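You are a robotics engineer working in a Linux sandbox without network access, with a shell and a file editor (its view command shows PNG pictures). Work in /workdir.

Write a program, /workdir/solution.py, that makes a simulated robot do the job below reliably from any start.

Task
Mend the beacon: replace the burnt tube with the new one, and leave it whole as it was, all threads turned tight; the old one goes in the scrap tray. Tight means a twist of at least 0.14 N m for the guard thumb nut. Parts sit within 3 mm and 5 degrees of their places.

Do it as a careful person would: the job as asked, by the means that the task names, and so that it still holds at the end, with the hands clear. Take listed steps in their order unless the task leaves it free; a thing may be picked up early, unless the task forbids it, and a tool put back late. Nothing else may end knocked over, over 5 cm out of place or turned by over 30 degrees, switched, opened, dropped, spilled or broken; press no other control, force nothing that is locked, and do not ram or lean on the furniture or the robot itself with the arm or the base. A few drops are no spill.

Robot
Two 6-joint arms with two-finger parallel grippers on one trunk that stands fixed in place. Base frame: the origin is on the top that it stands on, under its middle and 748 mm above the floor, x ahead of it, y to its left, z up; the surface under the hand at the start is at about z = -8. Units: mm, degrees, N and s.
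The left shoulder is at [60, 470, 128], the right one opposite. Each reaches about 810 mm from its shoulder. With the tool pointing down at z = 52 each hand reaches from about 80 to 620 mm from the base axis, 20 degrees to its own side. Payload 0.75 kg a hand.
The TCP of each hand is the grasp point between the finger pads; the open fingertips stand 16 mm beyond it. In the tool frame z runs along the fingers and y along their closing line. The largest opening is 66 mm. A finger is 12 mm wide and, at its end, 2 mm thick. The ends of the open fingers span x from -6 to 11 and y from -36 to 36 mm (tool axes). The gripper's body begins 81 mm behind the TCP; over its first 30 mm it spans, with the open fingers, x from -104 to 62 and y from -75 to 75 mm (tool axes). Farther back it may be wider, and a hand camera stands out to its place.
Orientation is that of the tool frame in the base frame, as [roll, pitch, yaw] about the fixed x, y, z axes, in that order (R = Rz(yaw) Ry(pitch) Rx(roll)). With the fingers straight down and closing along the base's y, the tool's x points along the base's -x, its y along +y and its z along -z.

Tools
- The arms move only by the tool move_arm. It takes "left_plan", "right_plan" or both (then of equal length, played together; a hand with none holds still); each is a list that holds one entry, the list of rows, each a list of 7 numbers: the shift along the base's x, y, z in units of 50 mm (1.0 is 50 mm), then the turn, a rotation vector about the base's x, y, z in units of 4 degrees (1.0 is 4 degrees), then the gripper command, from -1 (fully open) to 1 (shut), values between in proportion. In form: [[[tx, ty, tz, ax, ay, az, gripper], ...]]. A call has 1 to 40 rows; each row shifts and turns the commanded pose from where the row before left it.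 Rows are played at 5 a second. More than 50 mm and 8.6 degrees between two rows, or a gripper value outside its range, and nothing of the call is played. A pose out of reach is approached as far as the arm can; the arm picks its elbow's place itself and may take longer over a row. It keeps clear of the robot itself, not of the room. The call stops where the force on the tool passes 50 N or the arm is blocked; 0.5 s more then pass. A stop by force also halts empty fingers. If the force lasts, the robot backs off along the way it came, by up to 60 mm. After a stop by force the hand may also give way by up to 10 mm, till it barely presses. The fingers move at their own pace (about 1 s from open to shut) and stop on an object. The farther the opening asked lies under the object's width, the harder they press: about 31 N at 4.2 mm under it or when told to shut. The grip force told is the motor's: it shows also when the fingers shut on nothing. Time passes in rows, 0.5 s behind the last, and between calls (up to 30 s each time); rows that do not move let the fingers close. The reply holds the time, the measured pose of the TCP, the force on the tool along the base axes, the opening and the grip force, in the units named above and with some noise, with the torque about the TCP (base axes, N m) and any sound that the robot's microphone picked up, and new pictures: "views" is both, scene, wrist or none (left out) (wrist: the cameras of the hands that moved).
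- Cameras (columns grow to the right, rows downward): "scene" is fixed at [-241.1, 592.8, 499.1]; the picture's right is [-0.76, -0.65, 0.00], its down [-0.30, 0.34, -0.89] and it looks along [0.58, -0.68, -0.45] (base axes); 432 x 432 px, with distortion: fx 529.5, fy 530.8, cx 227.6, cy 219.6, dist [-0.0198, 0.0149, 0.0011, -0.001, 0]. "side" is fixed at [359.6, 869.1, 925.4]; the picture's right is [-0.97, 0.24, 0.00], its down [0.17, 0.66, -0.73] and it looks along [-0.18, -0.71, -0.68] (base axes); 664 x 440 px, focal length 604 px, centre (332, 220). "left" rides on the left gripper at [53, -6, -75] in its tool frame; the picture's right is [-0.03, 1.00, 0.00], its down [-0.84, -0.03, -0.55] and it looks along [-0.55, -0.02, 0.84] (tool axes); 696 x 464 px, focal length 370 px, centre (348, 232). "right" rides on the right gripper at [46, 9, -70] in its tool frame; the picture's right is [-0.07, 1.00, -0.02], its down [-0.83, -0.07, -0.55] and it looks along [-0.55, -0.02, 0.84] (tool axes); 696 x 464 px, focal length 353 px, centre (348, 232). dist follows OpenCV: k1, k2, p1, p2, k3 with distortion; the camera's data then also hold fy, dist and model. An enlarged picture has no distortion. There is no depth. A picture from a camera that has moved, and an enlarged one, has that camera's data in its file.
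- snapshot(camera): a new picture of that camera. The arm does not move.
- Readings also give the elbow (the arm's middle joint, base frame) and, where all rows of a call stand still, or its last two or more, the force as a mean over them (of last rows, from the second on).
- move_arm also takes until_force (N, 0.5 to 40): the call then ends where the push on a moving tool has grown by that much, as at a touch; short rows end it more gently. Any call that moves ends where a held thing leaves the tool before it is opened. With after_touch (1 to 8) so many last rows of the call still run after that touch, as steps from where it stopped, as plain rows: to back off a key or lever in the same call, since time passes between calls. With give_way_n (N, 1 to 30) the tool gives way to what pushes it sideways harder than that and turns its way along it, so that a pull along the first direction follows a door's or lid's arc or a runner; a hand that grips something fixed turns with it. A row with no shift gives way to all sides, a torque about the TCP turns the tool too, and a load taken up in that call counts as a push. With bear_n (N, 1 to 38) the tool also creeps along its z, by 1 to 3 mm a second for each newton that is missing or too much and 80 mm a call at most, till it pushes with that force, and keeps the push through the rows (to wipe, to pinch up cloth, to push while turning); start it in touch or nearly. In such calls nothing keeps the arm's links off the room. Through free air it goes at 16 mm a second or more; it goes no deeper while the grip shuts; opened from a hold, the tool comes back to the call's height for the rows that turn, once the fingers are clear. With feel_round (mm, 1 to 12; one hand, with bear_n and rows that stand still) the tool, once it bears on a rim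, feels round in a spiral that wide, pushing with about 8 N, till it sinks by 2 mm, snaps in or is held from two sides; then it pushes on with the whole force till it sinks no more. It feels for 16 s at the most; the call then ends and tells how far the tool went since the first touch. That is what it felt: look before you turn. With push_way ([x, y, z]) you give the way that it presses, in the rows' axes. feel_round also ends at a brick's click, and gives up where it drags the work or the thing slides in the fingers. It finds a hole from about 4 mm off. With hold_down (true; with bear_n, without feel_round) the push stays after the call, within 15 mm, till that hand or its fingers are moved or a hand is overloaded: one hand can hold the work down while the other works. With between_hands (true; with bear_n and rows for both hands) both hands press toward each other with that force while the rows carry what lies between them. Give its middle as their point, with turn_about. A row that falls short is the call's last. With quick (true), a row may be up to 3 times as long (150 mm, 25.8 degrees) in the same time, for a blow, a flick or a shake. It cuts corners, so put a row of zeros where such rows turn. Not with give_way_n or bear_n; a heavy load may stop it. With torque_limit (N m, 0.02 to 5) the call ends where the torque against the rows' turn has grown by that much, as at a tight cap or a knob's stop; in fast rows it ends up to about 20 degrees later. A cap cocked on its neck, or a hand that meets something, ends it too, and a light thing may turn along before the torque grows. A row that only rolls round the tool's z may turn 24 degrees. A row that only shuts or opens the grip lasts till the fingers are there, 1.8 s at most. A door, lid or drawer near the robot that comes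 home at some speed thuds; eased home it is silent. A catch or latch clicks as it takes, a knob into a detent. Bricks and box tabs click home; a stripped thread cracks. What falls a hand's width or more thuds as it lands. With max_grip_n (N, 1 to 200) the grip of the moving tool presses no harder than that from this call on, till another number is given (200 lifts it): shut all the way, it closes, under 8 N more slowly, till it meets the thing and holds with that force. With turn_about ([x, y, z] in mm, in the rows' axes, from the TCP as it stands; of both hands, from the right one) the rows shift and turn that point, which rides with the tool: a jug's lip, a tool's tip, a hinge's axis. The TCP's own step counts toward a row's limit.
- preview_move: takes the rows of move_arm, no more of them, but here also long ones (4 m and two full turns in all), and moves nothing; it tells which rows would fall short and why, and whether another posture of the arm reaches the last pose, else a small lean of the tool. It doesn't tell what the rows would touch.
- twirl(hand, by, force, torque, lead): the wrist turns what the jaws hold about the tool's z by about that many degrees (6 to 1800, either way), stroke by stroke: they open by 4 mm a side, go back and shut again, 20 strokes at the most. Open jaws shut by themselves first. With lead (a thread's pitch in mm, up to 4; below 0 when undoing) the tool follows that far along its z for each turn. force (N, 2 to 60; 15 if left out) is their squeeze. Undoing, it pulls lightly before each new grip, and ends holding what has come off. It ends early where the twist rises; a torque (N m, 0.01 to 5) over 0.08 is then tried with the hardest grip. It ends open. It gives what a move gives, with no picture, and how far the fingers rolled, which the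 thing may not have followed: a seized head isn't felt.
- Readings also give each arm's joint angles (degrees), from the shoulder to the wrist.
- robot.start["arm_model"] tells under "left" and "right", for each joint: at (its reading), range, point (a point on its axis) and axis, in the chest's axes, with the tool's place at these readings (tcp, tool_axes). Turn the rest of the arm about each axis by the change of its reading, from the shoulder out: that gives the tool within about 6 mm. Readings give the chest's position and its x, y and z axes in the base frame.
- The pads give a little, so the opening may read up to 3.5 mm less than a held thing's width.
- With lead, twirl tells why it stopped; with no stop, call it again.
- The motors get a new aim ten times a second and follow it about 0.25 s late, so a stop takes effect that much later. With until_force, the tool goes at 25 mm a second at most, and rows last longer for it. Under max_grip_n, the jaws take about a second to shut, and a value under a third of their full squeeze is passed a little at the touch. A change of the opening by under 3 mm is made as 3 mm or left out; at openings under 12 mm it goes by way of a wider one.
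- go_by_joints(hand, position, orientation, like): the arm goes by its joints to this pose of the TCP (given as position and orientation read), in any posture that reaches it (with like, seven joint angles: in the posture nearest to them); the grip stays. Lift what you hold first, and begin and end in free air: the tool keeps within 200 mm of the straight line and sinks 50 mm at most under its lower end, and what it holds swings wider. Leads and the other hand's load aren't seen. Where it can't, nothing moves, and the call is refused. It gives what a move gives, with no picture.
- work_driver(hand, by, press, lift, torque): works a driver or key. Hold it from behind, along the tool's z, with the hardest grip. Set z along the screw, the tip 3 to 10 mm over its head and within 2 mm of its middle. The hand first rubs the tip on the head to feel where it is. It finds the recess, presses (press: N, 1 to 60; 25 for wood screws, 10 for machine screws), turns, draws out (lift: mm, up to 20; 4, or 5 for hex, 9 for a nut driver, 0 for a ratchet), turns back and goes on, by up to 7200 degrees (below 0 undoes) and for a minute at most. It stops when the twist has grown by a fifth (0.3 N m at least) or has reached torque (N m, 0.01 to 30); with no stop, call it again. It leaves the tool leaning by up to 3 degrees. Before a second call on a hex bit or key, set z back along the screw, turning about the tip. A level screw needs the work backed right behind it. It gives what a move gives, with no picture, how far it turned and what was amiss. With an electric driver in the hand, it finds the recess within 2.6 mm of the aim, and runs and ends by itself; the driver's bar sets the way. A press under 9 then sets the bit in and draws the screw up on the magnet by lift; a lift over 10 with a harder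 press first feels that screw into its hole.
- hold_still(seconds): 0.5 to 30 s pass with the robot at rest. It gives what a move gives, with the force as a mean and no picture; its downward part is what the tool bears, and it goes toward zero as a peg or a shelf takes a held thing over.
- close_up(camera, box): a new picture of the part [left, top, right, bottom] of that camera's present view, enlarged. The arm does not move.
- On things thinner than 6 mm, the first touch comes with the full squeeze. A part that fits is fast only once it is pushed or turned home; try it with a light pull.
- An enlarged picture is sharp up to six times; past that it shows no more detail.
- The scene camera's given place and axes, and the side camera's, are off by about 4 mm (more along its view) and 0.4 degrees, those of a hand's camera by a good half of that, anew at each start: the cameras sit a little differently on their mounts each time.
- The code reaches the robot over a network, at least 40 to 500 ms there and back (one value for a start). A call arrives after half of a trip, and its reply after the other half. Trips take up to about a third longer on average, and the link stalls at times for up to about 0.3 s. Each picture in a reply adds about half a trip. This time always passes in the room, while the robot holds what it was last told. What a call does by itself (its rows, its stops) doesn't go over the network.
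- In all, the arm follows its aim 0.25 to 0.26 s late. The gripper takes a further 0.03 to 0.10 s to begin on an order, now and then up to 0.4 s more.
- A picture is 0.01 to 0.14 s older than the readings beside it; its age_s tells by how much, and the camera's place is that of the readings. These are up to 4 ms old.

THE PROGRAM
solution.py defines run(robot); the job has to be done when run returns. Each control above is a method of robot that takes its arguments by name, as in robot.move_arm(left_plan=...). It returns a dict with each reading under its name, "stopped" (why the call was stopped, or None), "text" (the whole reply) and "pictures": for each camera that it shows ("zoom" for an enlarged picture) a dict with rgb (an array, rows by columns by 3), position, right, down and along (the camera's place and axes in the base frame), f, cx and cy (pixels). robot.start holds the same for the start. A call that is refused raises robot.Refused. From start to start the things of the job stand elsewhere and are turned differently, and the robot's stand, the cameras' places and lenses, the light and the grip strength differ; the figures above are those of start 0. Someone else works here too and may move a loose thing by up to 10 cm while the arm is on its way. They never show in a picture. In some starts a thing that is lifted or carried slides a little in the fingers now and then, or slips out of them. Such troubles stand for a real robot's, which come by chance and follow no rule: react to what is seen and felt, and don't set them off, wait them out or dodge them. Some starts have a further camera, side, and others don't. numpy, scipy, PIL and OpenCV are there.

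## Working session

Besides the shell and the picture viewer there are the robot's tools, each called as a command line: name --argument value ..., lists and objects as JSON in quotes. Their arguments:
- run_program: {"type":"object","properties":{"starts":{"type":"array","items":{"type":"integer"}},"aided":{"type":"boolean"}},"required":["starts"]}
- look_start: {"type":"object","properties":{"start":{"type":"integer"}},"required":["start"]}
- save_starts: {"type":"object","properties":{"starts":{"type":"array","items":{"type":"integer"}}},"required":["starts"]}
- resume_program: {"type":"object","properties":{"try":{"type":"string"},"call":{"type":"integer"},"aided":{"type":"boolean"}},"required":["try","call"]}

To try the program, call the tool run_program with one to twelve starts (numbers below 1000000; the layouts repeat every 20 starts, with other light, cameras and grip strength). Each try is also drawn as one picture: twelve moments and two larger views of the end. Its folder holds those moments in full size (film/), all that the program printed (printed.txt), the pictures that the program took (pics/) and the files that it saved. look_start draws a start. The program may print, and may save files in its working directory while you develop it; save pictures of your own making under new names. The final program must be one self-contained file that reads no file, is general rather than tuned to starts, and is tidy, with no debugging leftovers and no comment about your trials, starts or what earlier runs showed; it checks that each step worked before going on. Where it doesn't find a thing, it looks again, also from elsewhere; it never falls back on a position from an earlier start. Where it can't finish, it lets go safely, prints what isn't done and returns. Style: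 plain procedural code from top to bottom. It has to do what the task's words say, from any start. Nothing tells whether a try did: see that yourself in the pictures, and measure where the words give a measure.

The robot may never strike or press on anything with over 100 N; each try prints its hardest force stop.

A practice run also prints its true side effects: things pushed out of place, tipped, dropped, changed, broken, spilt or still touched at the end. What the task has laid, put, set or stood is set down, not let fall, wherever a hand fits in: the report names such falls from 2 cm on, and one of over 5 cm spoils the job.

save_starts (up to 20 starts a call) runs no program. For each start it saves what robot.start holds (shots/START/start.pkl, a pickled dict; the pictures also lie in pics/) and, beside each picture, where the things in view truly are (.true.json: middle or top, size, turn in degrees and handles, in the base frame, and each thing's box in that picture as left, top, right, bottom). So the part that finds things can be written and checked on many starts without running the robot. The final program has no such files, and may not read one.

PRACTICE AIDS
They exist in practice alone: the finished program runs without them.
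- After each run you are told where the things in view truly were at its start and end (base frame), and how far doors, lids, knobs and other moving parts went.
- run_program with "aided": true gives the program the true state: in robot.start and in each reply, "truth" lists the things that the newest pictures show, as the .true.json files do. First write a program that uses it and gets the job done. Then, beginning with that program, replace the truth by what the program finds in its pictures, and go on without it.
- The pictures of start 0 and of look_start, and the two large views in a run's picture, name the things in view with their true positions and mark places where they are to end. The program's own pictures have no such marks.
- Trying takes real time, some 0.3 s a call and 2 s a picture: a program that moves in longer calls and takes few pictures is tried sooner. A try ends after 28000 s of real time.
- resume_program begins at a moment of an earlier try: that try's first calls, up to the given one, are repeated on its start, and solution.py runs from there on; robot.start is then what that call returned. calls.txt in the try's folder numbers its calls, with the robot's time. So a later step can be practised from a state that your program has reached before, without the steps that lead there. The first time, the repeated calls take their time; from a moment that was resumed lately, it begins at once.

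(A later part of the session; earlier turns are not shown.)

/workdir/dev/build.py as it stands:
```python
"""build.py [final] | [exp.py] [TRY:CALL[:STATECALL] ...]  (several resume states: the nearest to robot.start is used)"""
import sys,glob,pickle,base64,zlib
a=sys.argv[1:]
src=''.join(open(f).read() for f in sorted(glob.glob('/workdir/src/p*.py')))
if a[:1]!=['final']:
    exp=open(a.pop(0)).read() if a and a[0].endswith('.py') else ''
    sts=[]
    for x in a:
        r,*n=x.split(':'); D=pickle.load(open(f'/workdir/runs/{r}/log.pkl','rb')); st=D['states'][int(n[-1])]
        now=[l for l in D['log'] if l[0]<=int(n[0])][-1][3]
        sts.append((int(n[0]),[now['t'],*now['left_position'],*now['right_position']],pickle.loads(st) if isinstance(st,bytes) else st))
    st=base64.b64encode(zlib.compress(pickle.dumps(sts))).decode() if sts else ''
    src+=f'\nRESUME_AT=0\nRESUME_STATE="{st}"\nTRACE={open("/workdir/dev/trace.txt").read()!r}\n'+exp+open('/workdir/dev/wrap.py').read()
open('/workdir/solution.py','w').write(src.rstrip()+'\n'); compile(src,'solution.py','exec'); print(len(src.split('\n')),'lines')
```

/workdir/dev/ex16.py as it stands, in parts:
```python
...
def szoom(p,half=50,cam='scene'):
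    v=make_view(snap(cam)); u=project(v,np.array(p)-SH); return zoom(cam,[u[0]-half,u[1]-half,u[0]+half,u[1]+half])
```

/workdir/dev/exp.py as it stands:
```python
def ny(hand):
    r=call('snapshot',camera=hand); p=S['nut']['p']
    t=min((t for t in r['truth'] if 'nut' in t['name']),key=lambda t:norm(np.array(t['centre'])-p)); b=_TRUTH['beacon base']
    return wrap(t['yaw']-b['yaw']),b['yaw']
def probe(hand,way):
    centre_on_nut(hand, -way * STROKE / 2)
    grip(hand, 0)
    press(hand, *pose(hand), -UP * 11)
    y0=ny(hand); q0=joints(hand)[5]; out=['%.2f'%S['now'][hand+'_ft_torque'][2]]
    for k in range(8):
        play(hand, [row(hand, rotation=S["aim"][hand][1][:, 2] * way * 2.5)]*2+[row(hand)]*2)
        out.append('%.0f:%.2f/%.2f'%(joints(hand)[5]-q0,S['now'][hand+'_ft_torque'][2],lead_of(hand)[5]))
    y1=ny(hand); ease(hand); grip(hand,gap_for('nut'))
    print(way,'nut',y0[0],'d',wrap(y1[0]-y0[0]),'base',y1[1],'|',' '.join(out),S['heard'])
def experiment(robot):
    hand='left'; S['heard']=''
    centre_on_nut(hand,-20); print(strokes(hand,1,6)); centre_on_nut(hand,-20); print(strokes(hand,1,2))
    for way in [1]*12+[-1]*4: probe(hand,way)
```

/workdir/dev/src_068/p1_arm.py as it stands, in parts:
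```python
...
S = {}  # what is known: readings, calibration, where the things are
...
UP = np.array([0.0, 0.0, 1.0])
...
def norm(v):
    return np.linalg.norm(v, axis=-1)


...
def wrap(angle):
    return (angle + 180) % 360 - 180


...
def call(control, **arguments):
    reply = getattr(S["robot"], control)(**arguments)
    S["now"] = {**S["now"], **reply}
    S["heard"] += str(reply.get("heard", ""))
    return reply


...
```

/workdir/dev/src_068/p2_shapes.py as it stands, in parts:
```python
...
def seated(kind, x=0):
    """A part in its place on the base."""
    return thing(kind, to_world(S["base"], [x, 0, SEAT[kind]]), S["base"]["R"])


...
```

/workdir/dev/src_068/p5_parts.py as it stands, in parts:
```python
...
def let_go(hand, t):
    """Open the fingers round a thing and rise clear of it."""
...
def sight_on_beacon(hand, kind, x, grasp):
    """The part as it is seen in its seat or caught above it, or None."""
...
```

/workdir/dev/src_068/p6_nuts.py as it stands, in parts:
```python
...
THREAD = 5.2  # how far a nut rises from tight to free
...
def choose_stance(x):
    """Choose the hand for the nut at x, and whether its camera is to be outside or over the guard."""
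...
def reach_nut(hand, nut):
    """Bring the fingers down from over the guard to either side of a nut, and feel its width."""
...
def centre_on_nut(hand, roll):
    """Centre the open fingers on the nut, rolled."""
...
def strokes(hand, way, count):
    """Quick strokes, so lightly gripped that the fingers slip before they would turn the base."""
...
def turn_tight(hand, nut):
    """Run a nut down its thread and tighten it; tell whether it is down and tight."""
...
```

run_program --starts '[225,226,227,228,229,230,231,232,233,234,235,236]'

```text
start 225: the program ran to its end; ended at 2085 s after 1500 calls; force stops 0; side effects: none; picture: runs/068_start225/film.png
truly, at the start (base frame, mm): beacon base middle [249.0, 62.0, 20.0], turned -127.0 degrees; new tube middle [405.0, 134.0, 8.0], turned -32.0 degrees; amber dome middle [249.0, 62.0, 64.0], turned -127.0 degrees; wire guard middle [249.0, 62.0, 77.0], turned -128.0 degrees; guard thumb nut middle [286.0, 110.0, 42.0], turned 128.0 degrees; guard thumb nut middle [213.0, 15.0, 42.0], turned 9.0 degrees; scrap top [362.0, -290.0, -4.0], turned -95.0 degrees; scrap tray middle [362.0, -290.0, 10.0], turned -95.0 degrees; spare tube holder middle [392.0, 253.0, 2.0], turned -88.0 degrees; leaflet middle [577.0, 49.0, 117.0], turned -87.0 degrees
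truly, at the end (base frame, mm): beacon base middle [251.0, 63.0, 20.0], turned -116.0 degrees; new tube middle [251.0, 63.0, 46.0], turned -116.0 degrees; amber dome middle [250.0, 63.0, 64.0], turned -122.0 degrees; wire guard middle [251.0, 63.0, 77.0], turned -116.0 degrees; guard thumb nut middle [277.0, 116.0, 41.0], turned -117.0 degrees; guard thumb nut middle [225.0, 9.0, 41.0], turned -49.0 degrees; burnt tube middle [363.0, -280.0, 23.0], turned -23.0 degrees; scrap top [362.0, -290.0, -4.0], turned -95.0 degrees; scrap tray middle [362.0, -290.0, 10.0], turned -95.0 degrees; spare tube holder middle [392.0, 253.0, 2.0], turned -88.0 degrees; fuse bin middle [573.0, 527.0, 60.0], turned -80.0 degrees

start 226: the program ran to its end; ended at 2105 s after 1324 calls; force stops 0; side effects: none; picture: runs/068_start226/film.png
truly, at the start (base frame, mm): beacon base middle [175.0, 117.0, 25.0], turned -92.0 degrees; new tube middle [334.0, 326.0, 12.0], turned 132.0 degrees; amber dome middle [174.0, 115.0, 69.0], turned -92.0 degrees; wire guard middle [175.0, 117.0, 82.0], turned -92.0 degrees; guard thumb nut middle [177.0, 177.0, 46.0], turned -92.0 degrees; guard thumb nut middle [172.0, 57.0, 47.0], turned 20.0 degrees; scrap top [215.0, -211.0, 0.0], turned 97.0 degrees; leaflet middle [453.0, -165.0, 128.0], turned -101.0 degrees; spare tube holder middle [335.0, 176.0, 6.0], turned -125.0 degrees; scrap tray middle [215.0, -211.0, 14.0], turned 97.0 degrees; fuse bin middle [519.0, 437.0, 54.0], turned -85.0 degrees
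truly, at the end (base frame, mm): beacon base middle [178.0, 112.0, 25.0], turned -101.0 degrees; new tube middle [178.0, 112.0, 51.0], turned -101.0 degrees; amber dome middle [180.0, 111.0, 69.0], turned -96.0 degrees; wire guard middle [179.0, 111.0, 82.0], turned -101.0 degrees; guard thumb nut middle [189.0, 171.0, 46.0], turned 118.0 degrees; guard thumb nut middle [166.0, 53.0, 46.0], turned 129.0 degrees; burnt tube middle [204.0, -210.0, 16.0], turned -116.0 degrees; scrap top [215.0, -210.0, 0.0], turned 97.0 degrees; leaflet middle [453.0, -165.0, 128.0], turned -101.0 degrees; scrap tray middle [215.0, -210.0, 14.0], turned 97.0 degrees; fuse bin middle [519.0, 437.0, 54.0], turned -85.0 degrees; spare tube holder middle [335.0, 176.0, 6.0], turned -125.0 degrees; alarm clock middle [464.0, -557.0, 73.0], turned -57.0 degrees

start 227: the program ran to its end; ended at 2213 s after 1691 calls; force stops 0; side effects: none; picture: runs/068_start227/film.png
truly, at the start (base frame, mm): beacon base middle [150.0, 5.0, 24.0], turned -89.0 degrees; new tube middle [211.0, 337.0, 11.0], turned -177.0 degrees; amber dome middle [150.0, 5.0, 66.0], turned -89.0 degrees; wire guard middle [150.0, 5.0, 80.0], turned -89.0 degrees; guard thumb nut middle [149.0, 64.0, 44.0], turned -89.0 degrees; guard thumb nut middle [150.0, -53.0, 44.0], turned 51.0 degrees; scrap top [259.0, -253.0, 0.0], turned -105.0 degrees; leaflet middle [471.0, 151.0, 135.0], turned -96.0 degrees; scrap tray middle [259.0, -253.0, 13.0], turned -105.0 degrees; spare tube holder middle [312.0, 406.0, 34.0], turned 140.0 degrees; alarm clock middle [483.0, -538.0, 67.0], turned -127.0 degrees
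truly, at the end (base frame, mm): beacon base middle [156.0, 7.0, 24.0], turned -84.0 degrees; new tube middle [156.0, 7.0, 49.0], turned -84.0 degrees; amber dome middle [155.0, 7.0, 66.0], turned -85.0 degrees; wire guard middle [156.0, 8.0, 80.0], turned -84.0 degrees; guard thumb nut middle [149.0, 65.0, 44.0], turned -77.0 degrees; guard thumb nut middle [162.0, -52.0, 44.0], turned -78.0 degrees; burnt tube middle [251.0, -255.0, 15.0], turned -118.0 degrees; scrap top [259.0, -253.0, 0.0], turned -105.0 degrees; spare tube holder middle [312.0, 406.0, 34.0], turned 140.0 degrees; scrap tray middle [259.0, -253.0, 13.0], turned -105.0 degrees; leaflet middle [471.0, 151.0, 135.0], turned -96.0 degrees; alarm clock middle [483.0, -538.0, 67.0], turned -127.0 degrees; fuse bin middle [477.0, 582.0, 63.0], turned -102.0 degrees

start 228: the program ran to its end; ended at 1964 s after 1371 calls; force stops 0; side effects: none; picture: runs/068_start228/film.png
truly, at the start (base frame, mm): beacon base middle [245.0, 81.0, 18.0], turned -133.0 degrees; new tube middle [259.0, 217.0, 6.0], turned 60.0 degrees; amber dome middle [245.0, 81.0, 60.0], turned -133.0 degrees; wire guard middle [245.0, 81.0, 73.0], turned -133.0 degrees; guard thumb nut middle [285.0, 123.0, 38.0], turned -133.0 degrees; guard thumb nut middle [205.0, 39.0, 39.0], turned 12.0 degrees; scrap top [359.0, -204.0, -5.0], turned -88.0 degrees; scrap tray middle [359.0, -204.0, 10.0], turned -88.0 degrees; leaflet middle [550.0, 124.0, 128.0], turned -94.0 degrees; spare tube holder middle [374.0, 439.0, 0.0], turned -133.0 degrees
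truly, at the end (base frame, mm): beacon base middle [241.0, 83.0, 18.0], turned -132.0 degrees; new tube middle [241.0, 83.0, 43.0], turned -132.0 degrees; amber dome middle [242.0, 82.0, 60.0], turned -133.0 degrees; wire guard middle [241.0, 82.0, 73.0], turned -133.0 degrees; guard thumb nut middle [280.0, 126.0, 38.0], turned -51.0 degrees; guard thumb nut middle [203.0, 40.0, 38.0], turned -81.0 degrees; burnt tube middle [362.0, -199.0, 22.0], turned 48.0 degrees; scrap top [359.0, -204.0, -5.0], turned -88.0 degrees; spare tube holder middle [374.0, 439.0, 0.0], turned -133.0 degrees; scrap tray middle [359.0, -204.0, 10.0], turned -88.0 degrees; leaflet middle [550.0, 124.0, 128.0], turned -94.0 degrees; fuse bin middle [534.0, 586.0, 49.0], turned -48.0 degrees; alarm clock middle [633.0, -384.0, 71.0], turned -93.0 degrees

start 229: the program ran to its end; ended at 2159 s after 1186 calls; force stops 0; side effects: none; picture: runs/068_start229/film.png
truly, at the start (base frame, mm): beacon base middle [133.0, 111.0, 25.0], turned -99.0 degrees; new tube middle [264.0, -72.0, 13.0], turned -157.0 degrees; amber dome middle [133.0, 111.0, 67.0], turned -99.0 degrees; wire guard middle [133.0, 111.0, 81.0], turned -99.0 degrees; guard thumb nut middle [142.0, 168.0, 46.0], turned 169.0 degrees; guard thumb nut middle [124.0, 54.0, 45.0], turned -99.0 degrees; scrap top [146.0, -209.0, 2.0], turned -74.0 degrees; alarm clock middle [423.0, -662.0, 80.0], turned -113.0 degrees; fuse bin middle [527.0, 412.0, 63.0], turned -102.0 degrees; spare tube holder middle [352.0, 215.0, 7.0], turned -148.0 degrees; leaflet middle [476.0, -161.0, 127.0], turned -95.0 degrees; scrap tray middle [146.0, -209.0, 14.0], turned -74.0 degrees; speaker middle [636.0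, 681.0, 76.0], turned -110.0 degrees
truly, at the end (base frame, mm): beacon base middle [142.0, 110.0, 25.0], turned -107.0 degrees; new tube middle [142.0, 110.0, 50.0], turned -107.0 degrees; amber dome middle [142.0, 108.0, 67.0], turned -112.0 degrees; wire guard middle [142.0, 111.0, 80.0], turned -108.0 degrees; guard thumb nut middle [158.0, 165.0, 45.0], turned -134.0 degrees; guard thumb nut middle [125.0, 54.0, 45.0], turned 86.0 degrees; burnt tube middle [145.0, -194.0, 16.0], turned -174.0 degrees; scrap top [146.0, -207.0, 2.0], turned -74.0 degrees; leaflet middle [476.0, -161.0, 127.0], turned -95.0 degrees; fuse bin middle [527.0, 412.0, 63.0], turned -102.0 degrees; spare tube holder middle [352.0, 215.0, 7.0], turned -148.0 degrees; scrap tray middle [146.0, -207.0, 14.0], turned -74.0 degrees; alarm clock middle [423.0, -662.0, 80.0], turned -113.0 degrees

start 230: the program ran to its end; ended at 2179 s after 1575 calls; force stops 0; side effects: none; picture: runs/068_start230/film.png
truly, at the start (base frame, mm): beacon base middle [287.0, 93.0, 27.0], turned -120.0 degrees; new tube middle [291.0, 213.0, 14.0], turned 27.0 degrees; amber dome middle [286.0, 93.0, 73.0], turned -119.0 degrees; wire guard middle [287.0, 93.0, 87.0], turned -120.0 degrees; guard thumb nut middle [318.0, 147.0, 49.0], turned -120.0 degrees; guard thumb nut middle [255.0, 40.0, 50.0], turned -166.0 degrees; leaflet middle [512.0, -22.0, 139.0], turned -107.0 degrees; scrap tray middle [229.0, -145.0, 14.0], turned -171.0 degrees; spare tube holder middle [380.0, 284.0, 8.0], turned -45.0 degrees
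truly, at the end (base frame, mm): beacon base middle [280.0, 99.0, 27.0], turned -120.0 degrees; new tube middle [280.0, 99.0, 54.0], turned -120.0 degrees; amber dome middle [281.0, 101.0, 73.0], turned -119.0 degrees; wire guard middle [281.0, 98.0, 87.0], turned -120.0 degrees; guard thumb nut middle [311.0, 153.0, 49.0], turned 40.0 degrees; guard thumb nut middle [249.0, 45.0, 49.0], turned 93.0 degrees; burnt tube middle [243.0, -136.0, 18.0], turned -76.0 degrees; scrap top [229.0, -145.0, 2.0], turned -171.0 degrees; spare tube holder middle [380.0, 284.0, 8.0], turned -45.0 degrees; alarm clock middle [426.0, -568.0, 76.0], turned -172.0 degrees; scrap tray middle [229.0, -145.0, 14.0], turned -171.0 degrees; fuse bin middle [634.0, 415.0, 61.0], turned -82.0 degrees; leaflet middle [512.0, -22.0, 139.0], turned -107.0 degrees

start 231: the program ran to its end; ended at 2045 s after 1082 calls; force stops 0; side effects: none; picture: runs/068_start231/film.png
truly, at the start (base frame, mm): beacon base middle [186.0, 166.0, 24.0], turned -29.0 degrees; new tube middle [342.0, 222.0, 11.0], turned 31.0 degrees; amber dome middle [186.0, 166.0, 67.0], turned -29.0 degrees; wire guard middle [186.0, 166.0, 81.0], turned -29.0 degrees; guard thumb nut middle [134.0, 195.0, 46.0], turned 172.0 degrees; guard thumb nut middle [238.0, 137.0, 45.0], turned 85.0 degrees; scrap top [249.0, -52.0, 0.0], turned -121.0 degrees; alarm clock middle [438.0, -503.0, 68.0], turned -100.0 degrees; spare tube holder middle [365.0, 357.0, 6.0], turned -71.0 degrees; fuse bin middle [562.0, 530.0, 59.0], turned -97.0 degrees
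truly, at the end (base frame, mm): beacon base middle [190.0, 157.0, 24.0], turned -29.0 degrees; new tube middle [189.0, 157.0, 50.0], turned -29.0 degrees; amber dome middle [189.0, 160.0, 67.0], turned -25.0 degrees; wire guard middle [189.0, 159.0, 81.0], turned -29.0 degrees; guard thumb nut middle [137.0, 186.0, 45.0], turned 141.0 degrees; guard thumb nut middle [242.0, 129.0, 44.0], turned -94.0 degrees; burnt tube middle [246.0, -45.0, 27.0], turned 169.0 degrees; scrap top [249.0, -52.0, 0.0], turned -121.0 degrees; spare tube holder middle [365.0, 357.0, 6.0], turned -71.0 degrees; alarm clock middle [438.0, -503.0, 68.0], turned -100.0 degrees; fuse bin middle [562.0, 530.0, 59.0], turned -97.0 degrees; scrap tray middle [249.0, -52.0, 13.0], turned -121.0 degrees

start 232: the program ran to its end; ended at 2119 s after 1309 calls; force stops 0; side effects: none; picture: runs/068_start232/film.png
truly, at the start (base frame, mm): beacon base middle [226.0, 201.0, 22.0], turned -91.0 degrees; new tube middle [235.0, 478.0, 9.0], turned 42.0 degrees; amber dome middle [226.0, 201.0, 64.0], turned -91.0 degrees; wire guard middle [226.0, 201.0, 78.0], turned -91.0 degrees; guard thumb nut middle [228.0, 260.0, 42.0], turned -91.0 degrees; guard thumb nut middle [225.0, 143.0, 44.0], turned -55.0 degrees; scrap top [193.0, 9.0, -2.0], turned -158.0 degrees; spare tube holder middle [290.0, 399.0, 32.0], turned -138.0 degrees; alarm clock middle [649.0, -322.0, 75.0], turned -82.0 degrees; leaflet middle [513.0, 115.0, 123.0], turned -77.0 degrees; fuse bin middle [440.0, 617.0, 54.0], turned -95.0 degrees; scrap tray middle [193.0, 9.0, 11.0], turned -158.0 degrees
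truly, at the end (base frame, mm): beacon base middle [240.0, 203.0, 22.0], turned -101.0 degrees; new tube middle [240.0, 203.0, 47.0], turned -101.0 degrees; amber dome middle [240.0, 203.0, 64.0], turned -99.0 degrees; wire guard middle [241.0, 204.0, 78.0], turned -101.0 degrees; guard thumb nut middle [251.0, 261.0, 42.0], turned -89.0 degrees; guard thumb nut middle [229.0, 146.0, 42.0], turned -66.0 degrees; burnt tube middle [173.0, -4.0, 13.0], turned 179.0 degrees; scrap top [193.0, 9.0, -2.0], turned -158.0 degrees; spare tube holder middle [290.0, 399.0, 32.0], turned -138.0 degrees; fuse bin middle [440.0, 617.0, 54.0], turned -95.0 degrees; leaflet middle [513.0, 115.0, 123.0], turned -77.0 degrees; alarm clock middle [649.0, -322.0, 75.0], turned -82.0 degrees

start 233: the program ran to its end; ended at 2176 s after 1318 calls; force stops 0; side effects: none; picture: runs/068_start233/film.png
truly, at the start (base frame, mm): beacon base middle [201.0, 54.0, 25.0], turned -129.0 degrees; new tube middle [184.0, 319.0, 12.0], turned 40.0 degrees; amber dome middle [201.0, 54.0, 69.0], turned -129.0 degrees; wire guard middle [201.0, 54.0, 83.0], turned -129.0 degrees; guard thumb nut middle [239.0, 101.0, 46.0], turned -129.0 degrees; guard thumb nut middle [163.0, 7.0, 46.0], turned -129.0 degrees; scrap top [381.0, -252.0, 1.0], turned -86.0 degrees; scrap tray middle [381.0, -252.0, 15.0], turned -86.0 degrees; leaflet middle [567.0, -15.0, 135.0], turned -94.0 degrees; spare tube holder middle [452.0, 353.0, 36.0], turned -52.0 degrees
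truly, at the end (base frame, mm): beacon base middle [199.0, 56.0, 25.0], turned -122.0 degrees; new tube middle [199.0, 56.0, 51.0], turned -122.0 degrees; amber dome middle [199.0, 55.0, 69.0], turned -123.0 degrees; wire guard middle [200.0, 56.0, 83.0], turned -123.0 degrees; guard thumb nut middle [231.0, 107.0, 46.0], turned -25.0 degrees; guard thumb nut middle [167.0, 5.0, 46.0], turned -33.0 degrees; burnt tube middle [383.0, -246.0, 28.0], turned -20.0 degrees; scrap top [381.0, -252.0, 1.0], turned -86.0 degrees; spare tube holder middle [452.0, 353.0, 36.0], turned -52.0 degrees; scrap tray middle [381.0, -252.0, 15.0], turned -86.0 degrees; alarm clock middle [522.0, -498.0, 70.0], turned -89.0 degrees; fuse bin middle [605.0, 526.0, 61.0], turned -44.0 degrees

start 234: the program ran to its end; ended at 2575 s after 1585 calls; force stops 0; side effects: none; picture: runs/068_start234/film.png
truly, at the start (base frame, mm): beacon base middle [298.0, 183.0, 24.0], turned -96.0 degrees; new tube middle [383.0, -58.0, 11.0], turned -77.0 degrees; amber dome middle [299.0, 183.0, 69.0], turned -96.0 degrees; wire guard middle [298.0, 183.0, 83.0], turned -96.0 degrees; guard thumb nut middle [305.0, 244.0, 47.0], turned 127.0 degrees; guard thumb nut middle [291.0, 121.0, 45.0], turned -96.0 degrees; scrap top [305.0, -173.0, -2.0], turned -64.0 degrees; fuse bin middle [613.0, 464.0, 56.0], turned -91.0 degrees; spare tube holder middle [478.0, 242.0, 5.0], turned -123.0 degrees; alarm clock middle [546.0, -604.0, 67.0], turned -112.0 degrees; scrap tray middle [305.0, -173.0, 11.0], turned -64.0 degrees
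truly, at the end (base frame, mm): beacon base middle [288.0, 187.0, 24.0], turned -94.0 degrees; new tube middle [288.0, 187.0, 50.0], turned -94.0 degrees; amber dome middle [290.0, 186.0, 69.0], turned -94.0 degrees; wire guard middle [289.0, 187.0, 83.0], turned -94.0 degrees; guard thumb nut middle [292.0, 248.0, 45.0], turned -14.0 degrees; guard thumb nut middle [283.0, 125.0, 45.0], turned 110.0 degrees; burnt tube middle [311.0, -171.0, 15.0], turned -66.0 degrees; scrap top [305.0, -173.0, -2.0], turned -64.0 degrees; scrap tray middle [305.0, -173.0, 11.0], turned -64.0 degrees; spare tube holder middle [478.0, 242.0, 5.0], turned -123.0 degrees; leaflet middle [576.0, -124.0, 125.0], turned -103.0 degrees; fuse bin middle [613.0, 464.0, 56.0], turned -91.0 degrees

start 235: the program ran to its end; ended at 2054 s after 1370 calls; force stops 0; side effects: none; picture: runs/068_start235/film.png
truly, at the start (base frame, mm): beacon base middle [161.0, 46.0, 24.0], turned -65.0 degrees; new tube middle [30.0, 235.0, 11.0], turned -119.0 degrees; amber dome middle [160.0, 47.0, 68.0], turned -64.0 degrees; wire guard middle [160.0, 47.0, 81.0], turned -65.0 degrees; guard thumb nut middle [135.0, 100.0, 46.0], turned -108.0 degrees; guard thumb nut middle [186.0, -8.0, 45.0], turned 107.0 degrees; scrap top [185.0, -234.0, 0.0], turned -89.0 degrees; leaflet middle [380.0, -4.0, 131.0], turned -91.0 degrees; spare tube holder middle [267.0, 336.0, 35.0], turned -23.0 degrees; scrap tray middle [185.0, -234.0, 15.0], turned -89.0 degrees; alarm clock middle [384.0, -496.0, 77.0], turned -122.0 degrees
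truly, at the end (base frame, mm): beacon base middle [166.0, 55.0, 24.0], turned -66.0 degrees; new tube middle [166.0, 55.0, 50.0], turned -66.0 degrees; amber dome middle [166.0, 54.0, 68.0], turned -64.0 degrees; wire guard middle [166.0, 56.0, 81.0], turned -66.0 degrees; guard thumb nut middle [141.0, 110.0, 45.0], turned 63.0 degrees; guard thumb nut middle [190.0, 1.0, 45.0], turned 78.0 degrees; burnt tube middle [174.0, -265.0, 16.0], turned -84.0 degrees; scrap top [185.0, -234.0, 0.0], turned -89.0 degrees; spare tube holder middle [267.0, 336.0, 35.0], turned -23.0 degrees; alarm clock middle [384.0, -496.0, 77.0], turned -122.0 degrees; fuse bin middle [402.0, 544.0, 62.0], turned -93.0 degrees; scrap tray middle [185.0, -234.0, 15.0], turned -89.0 degrees; leaflet middle [380.0, -4.0, 131.0], turned -91.0 degrees

start 236: the program ran to its end; ended at 1870 s after 1345 calls; force stops 0; side effects: none; picture: runs/068_start236/film.png
truly, at the start (base frame, mm): beacon base middle [218.0, 113.0, 24.0], turned -48.0 degrees; new tube middle [124.0, 243.0, 12.0], turned -72.0 degrees; amber dome middle [218.0, 113.0, 67.0], turned -48.0 degrees; wire guard middle [218.0, 113.0, 80.0], turned -48.0 degrees; guard thumb nut middle [179.0, 156.0, 45.0], turned -37.0 degrees; guard thumb nut middle [258.0, 70.0, 46.0], turned 98.0 degrees; scrap top [345.0, -169.0, 1.0], turned -81.0 degrees; leaflet middle [470.0, 123.0, 132.0], turned -76.0 degrees; scrap tray middle [345.0, -169.0, 14.0], turned -81.0 degrees; spare tube holder middle [234.0, 424.0, 6.0], turned -100.0 degrees; fuse bin middle [336.0, 659.0, 63.0], turned -128.0 degrees
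truly, at the end (base frame, mm): beacon base middle [234.0, 102.0, 24.0], turned -54.0 degrees; new tube middle [234.0, 102.0, 49.0], turned -54.0 degrees; amber dome middle [232.0, 101.0, 67.0], turned -52.0 degrees; wire guard middle [234.0, 103.0, 80.0], turned -54.0 degrees; guard thumb nut middle [200.0, 149.0, 44.0], turned -131.0 degrees; guard thumb nut middle [268.0, 54.0, 44.0], turned -89.0 degrees; burnt tube middle [327.0, -179.0, 16.0], turned 134.0 degrees; scrap top [345.0, -168.0, 1.0], turned -81.0 degrees; spare tube holder middle [234.0, 424.0, 6.0], turned -100.0 degrees; scrap tray middle [345.0, -168.0, 14.0], turned -81.0 degrees; leaflet middle [470.0, 123.0, 132.0], turned -76.0 degrees; fuse bin middle [336.0, 659.0, 63.0], turned -128.0 degrees; alarm clock middle [629.0, -299.0, 70.0], turned -49.0 degrees
```

View /workdir/runs/068_start231/film.png

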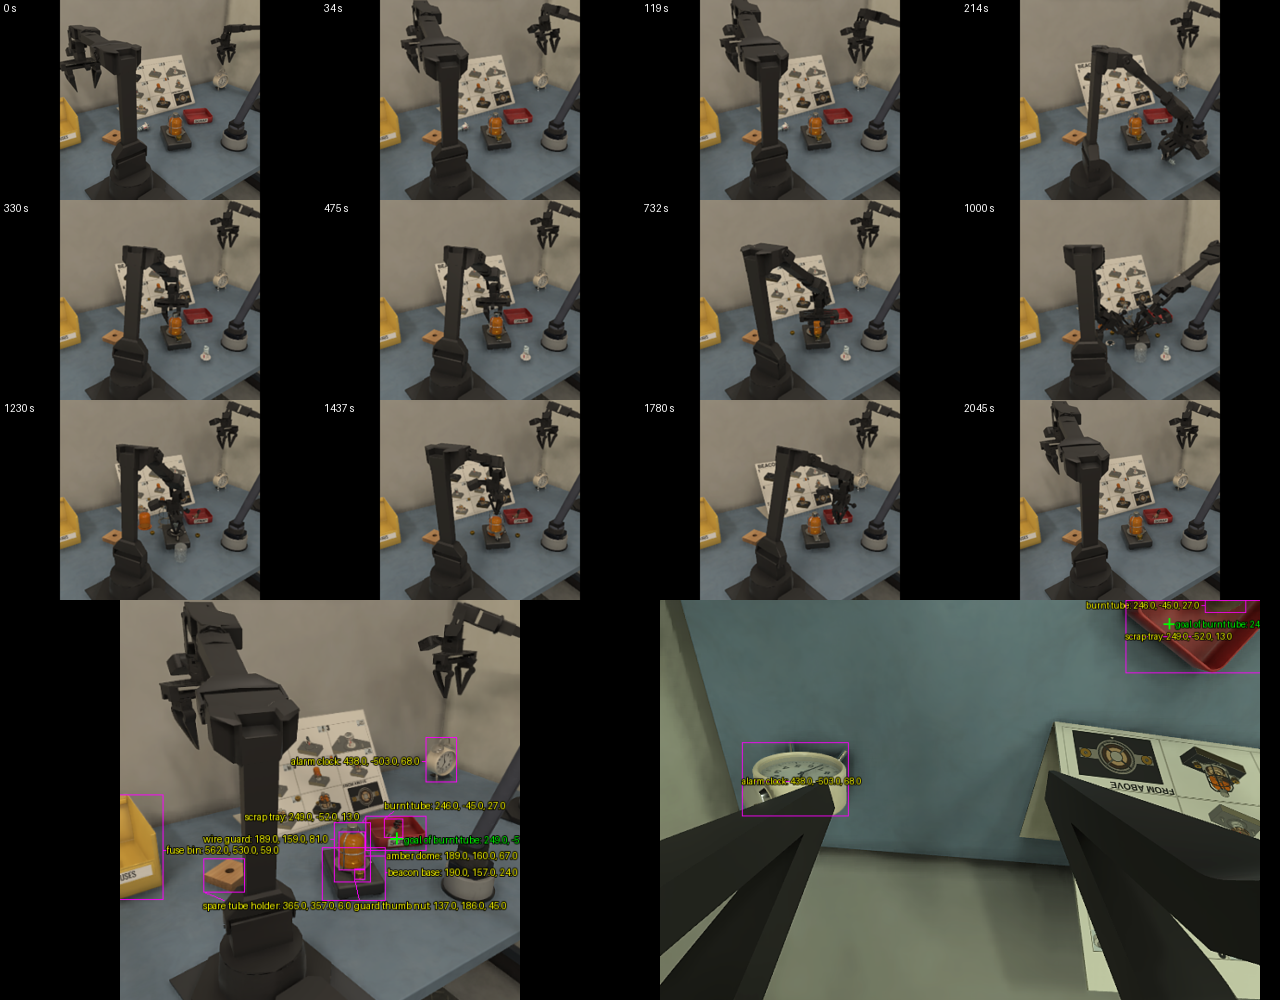

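```bash
cd /workdir; python dev/build.py dev/endcheck.py; tail -1 runs/068_start231/calls.txt
```

```text
2365 lines
1082 2045.2 s move_arm
```

resume_program --try "068_start231" --call 1082 --aided true

```text
start 231: the program ran to its end; ended at 2371 s after 202 calls; force stops 0; side effects: beacon nut was turned back after it was tightened; picture: runs/069_start231/film.png
truly, at the start (base frame, mm): beacon base middle [186.0, 166.0, 24.0], turned -29.0 degrees; new tube middle [342.0, 222.0, 11.0], turned 31.0 degrees; amber dome middle [186.0, 166.0, 67.0], turned -29.0 degrees; wire guard middle [186.0, 166.0, 81.0], turned -29.0 degrees; guard thumb nut middle [134.0, 195.0, 46.0], turned 172.0 degrees; guard thumb nut middle [238.0, 137.0, 45.0], turned 85.0 degrees; scrap top [249.0, -52.0, 0.0], turned -121.0 degrees; alarm clock middle [438.0, -503.0, 68.0], turned -100.0 degrees; spare tube holder middle [365.0, 357.0, 6.0], turned -71.0 degrees; fuse bin middle [562.0, 530.0, 59.0], turned -97.0 degrees
truly, at the end (base frame, mm): beacon base middle [190.0, 156.0, 24.0], turned -30.0 degrees; new tube middle [190.0, 156.0, 50.0], turned -30.0 degrees; amber dome middle [190.0, 159.0, 67.0], turned -26.0 degrees; wire guard middle [189.0, 157.0, 81.0], turned -29.0 degrees; guard thumb nut middle [139.0, 186.0, 45.0], turned -142.0 degrees; guard thumb nut middle [242.0, 127.0, 45.0], turned -70.0 degrees; burnt tube middle [246.0, -45.0, 27.0], turned 169.0 degrees; scrap top [249.0, -52.0, 0.0], turned -121.0 degrees; spare tube holder middle [365.0, 357.0, 6.0], turned -71.0 degrees; alarm clock middle [438.0, -503.0, 68.0], turned -100.0 degrees; fuse bin middle [562.0, 530.0, 59.0], turned -97.0 degrees; scrap tray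 middle [249.0, -52.0, 13.0], turned -121.0 degrees
dome off [-0.63  1.79] sd [0.89 0.33] 10
left 60 0/0.54 0/0.54 1/0.44 1/0.39 2/0.33 2/0.47 2/0.68 3/0.78 6/0.20 10/0.26 | b1 | 0/0.68 1/0.68 2/0.66 2/0.62 3/0.61 4/0.50 4/0.52 7/0.19 11/0.32 14/0.34 | b0 |
left -60 3/0.19 7/0.18 11/0.19 15/0.19 19/0.19 23/0.31 27/0.15 31/0.31 34/0.31 38/0.30 | b0 | 3/0.12 7/0.14 12/0.12 17/0.08 20/0.15 24/0.14 28/0.14 32/0.24 36/0.26 39/0.38 | b0 |
```

```bash
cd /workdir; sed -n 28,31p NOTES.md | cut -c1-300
cat > dev/tight3.py <<'E'

def ny(hand):
    r=call('snapshot',camera=hand); p=S['nut']['p']
    n=[t for t in r['truth'] if 'nut' in t['name']]; b=_TRUTH['beacon base']
    t=min(n,key=lambda t:norm(np.array(t['centre'])-p))
    return -wrap(t['yaw']-b['yaw']),b['yaw']
_t0=tighten; _w0=wrench; _TW=[]
def wrench(hand,way,*a,**k):
    r=_w0(hand,way,*a,**k); y=ny(hand)
    _TW.append('%d/%s'%(y[0],'S' if r>9 else '%d'%round(100*r))); return r
def tighten(hand):
    _TW.append('|'); r=_t0(hand); szoom(S['nut']['p']+UP*5,12); return r
def cycle(x):
    _TW.clear(); hand=choose_stance(x); reach_nut(hand,sight_on_beacon(hand,'nut',x,nut_pose)); _TW.append('%d:'%ny(hand)[0])
    for k in range(3): wrench(hand,-1)
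    centre_on_nut(hand,20)
    for k in range(2): strokes(hand,-1,6); centre_on_nut(hand,20)
    let_go(hand,S['nut']); nut=sight_on_beacon(hand,'nut',x,nut_pose); _TW.append('>')
    S['nut heights']=[seated('nut',x)['p'][2]+THREAD+.6]
    ok=turn_tight(hand,nut)
    print(hand[0],x,S['camera side'],ok,' '.join(_TW))
def job(): return [('look',look_round),('c1',cycle,60),('c2',cycle,-60)]
E
python dev/build.py dev/tight3.py
```

```text
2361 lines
```

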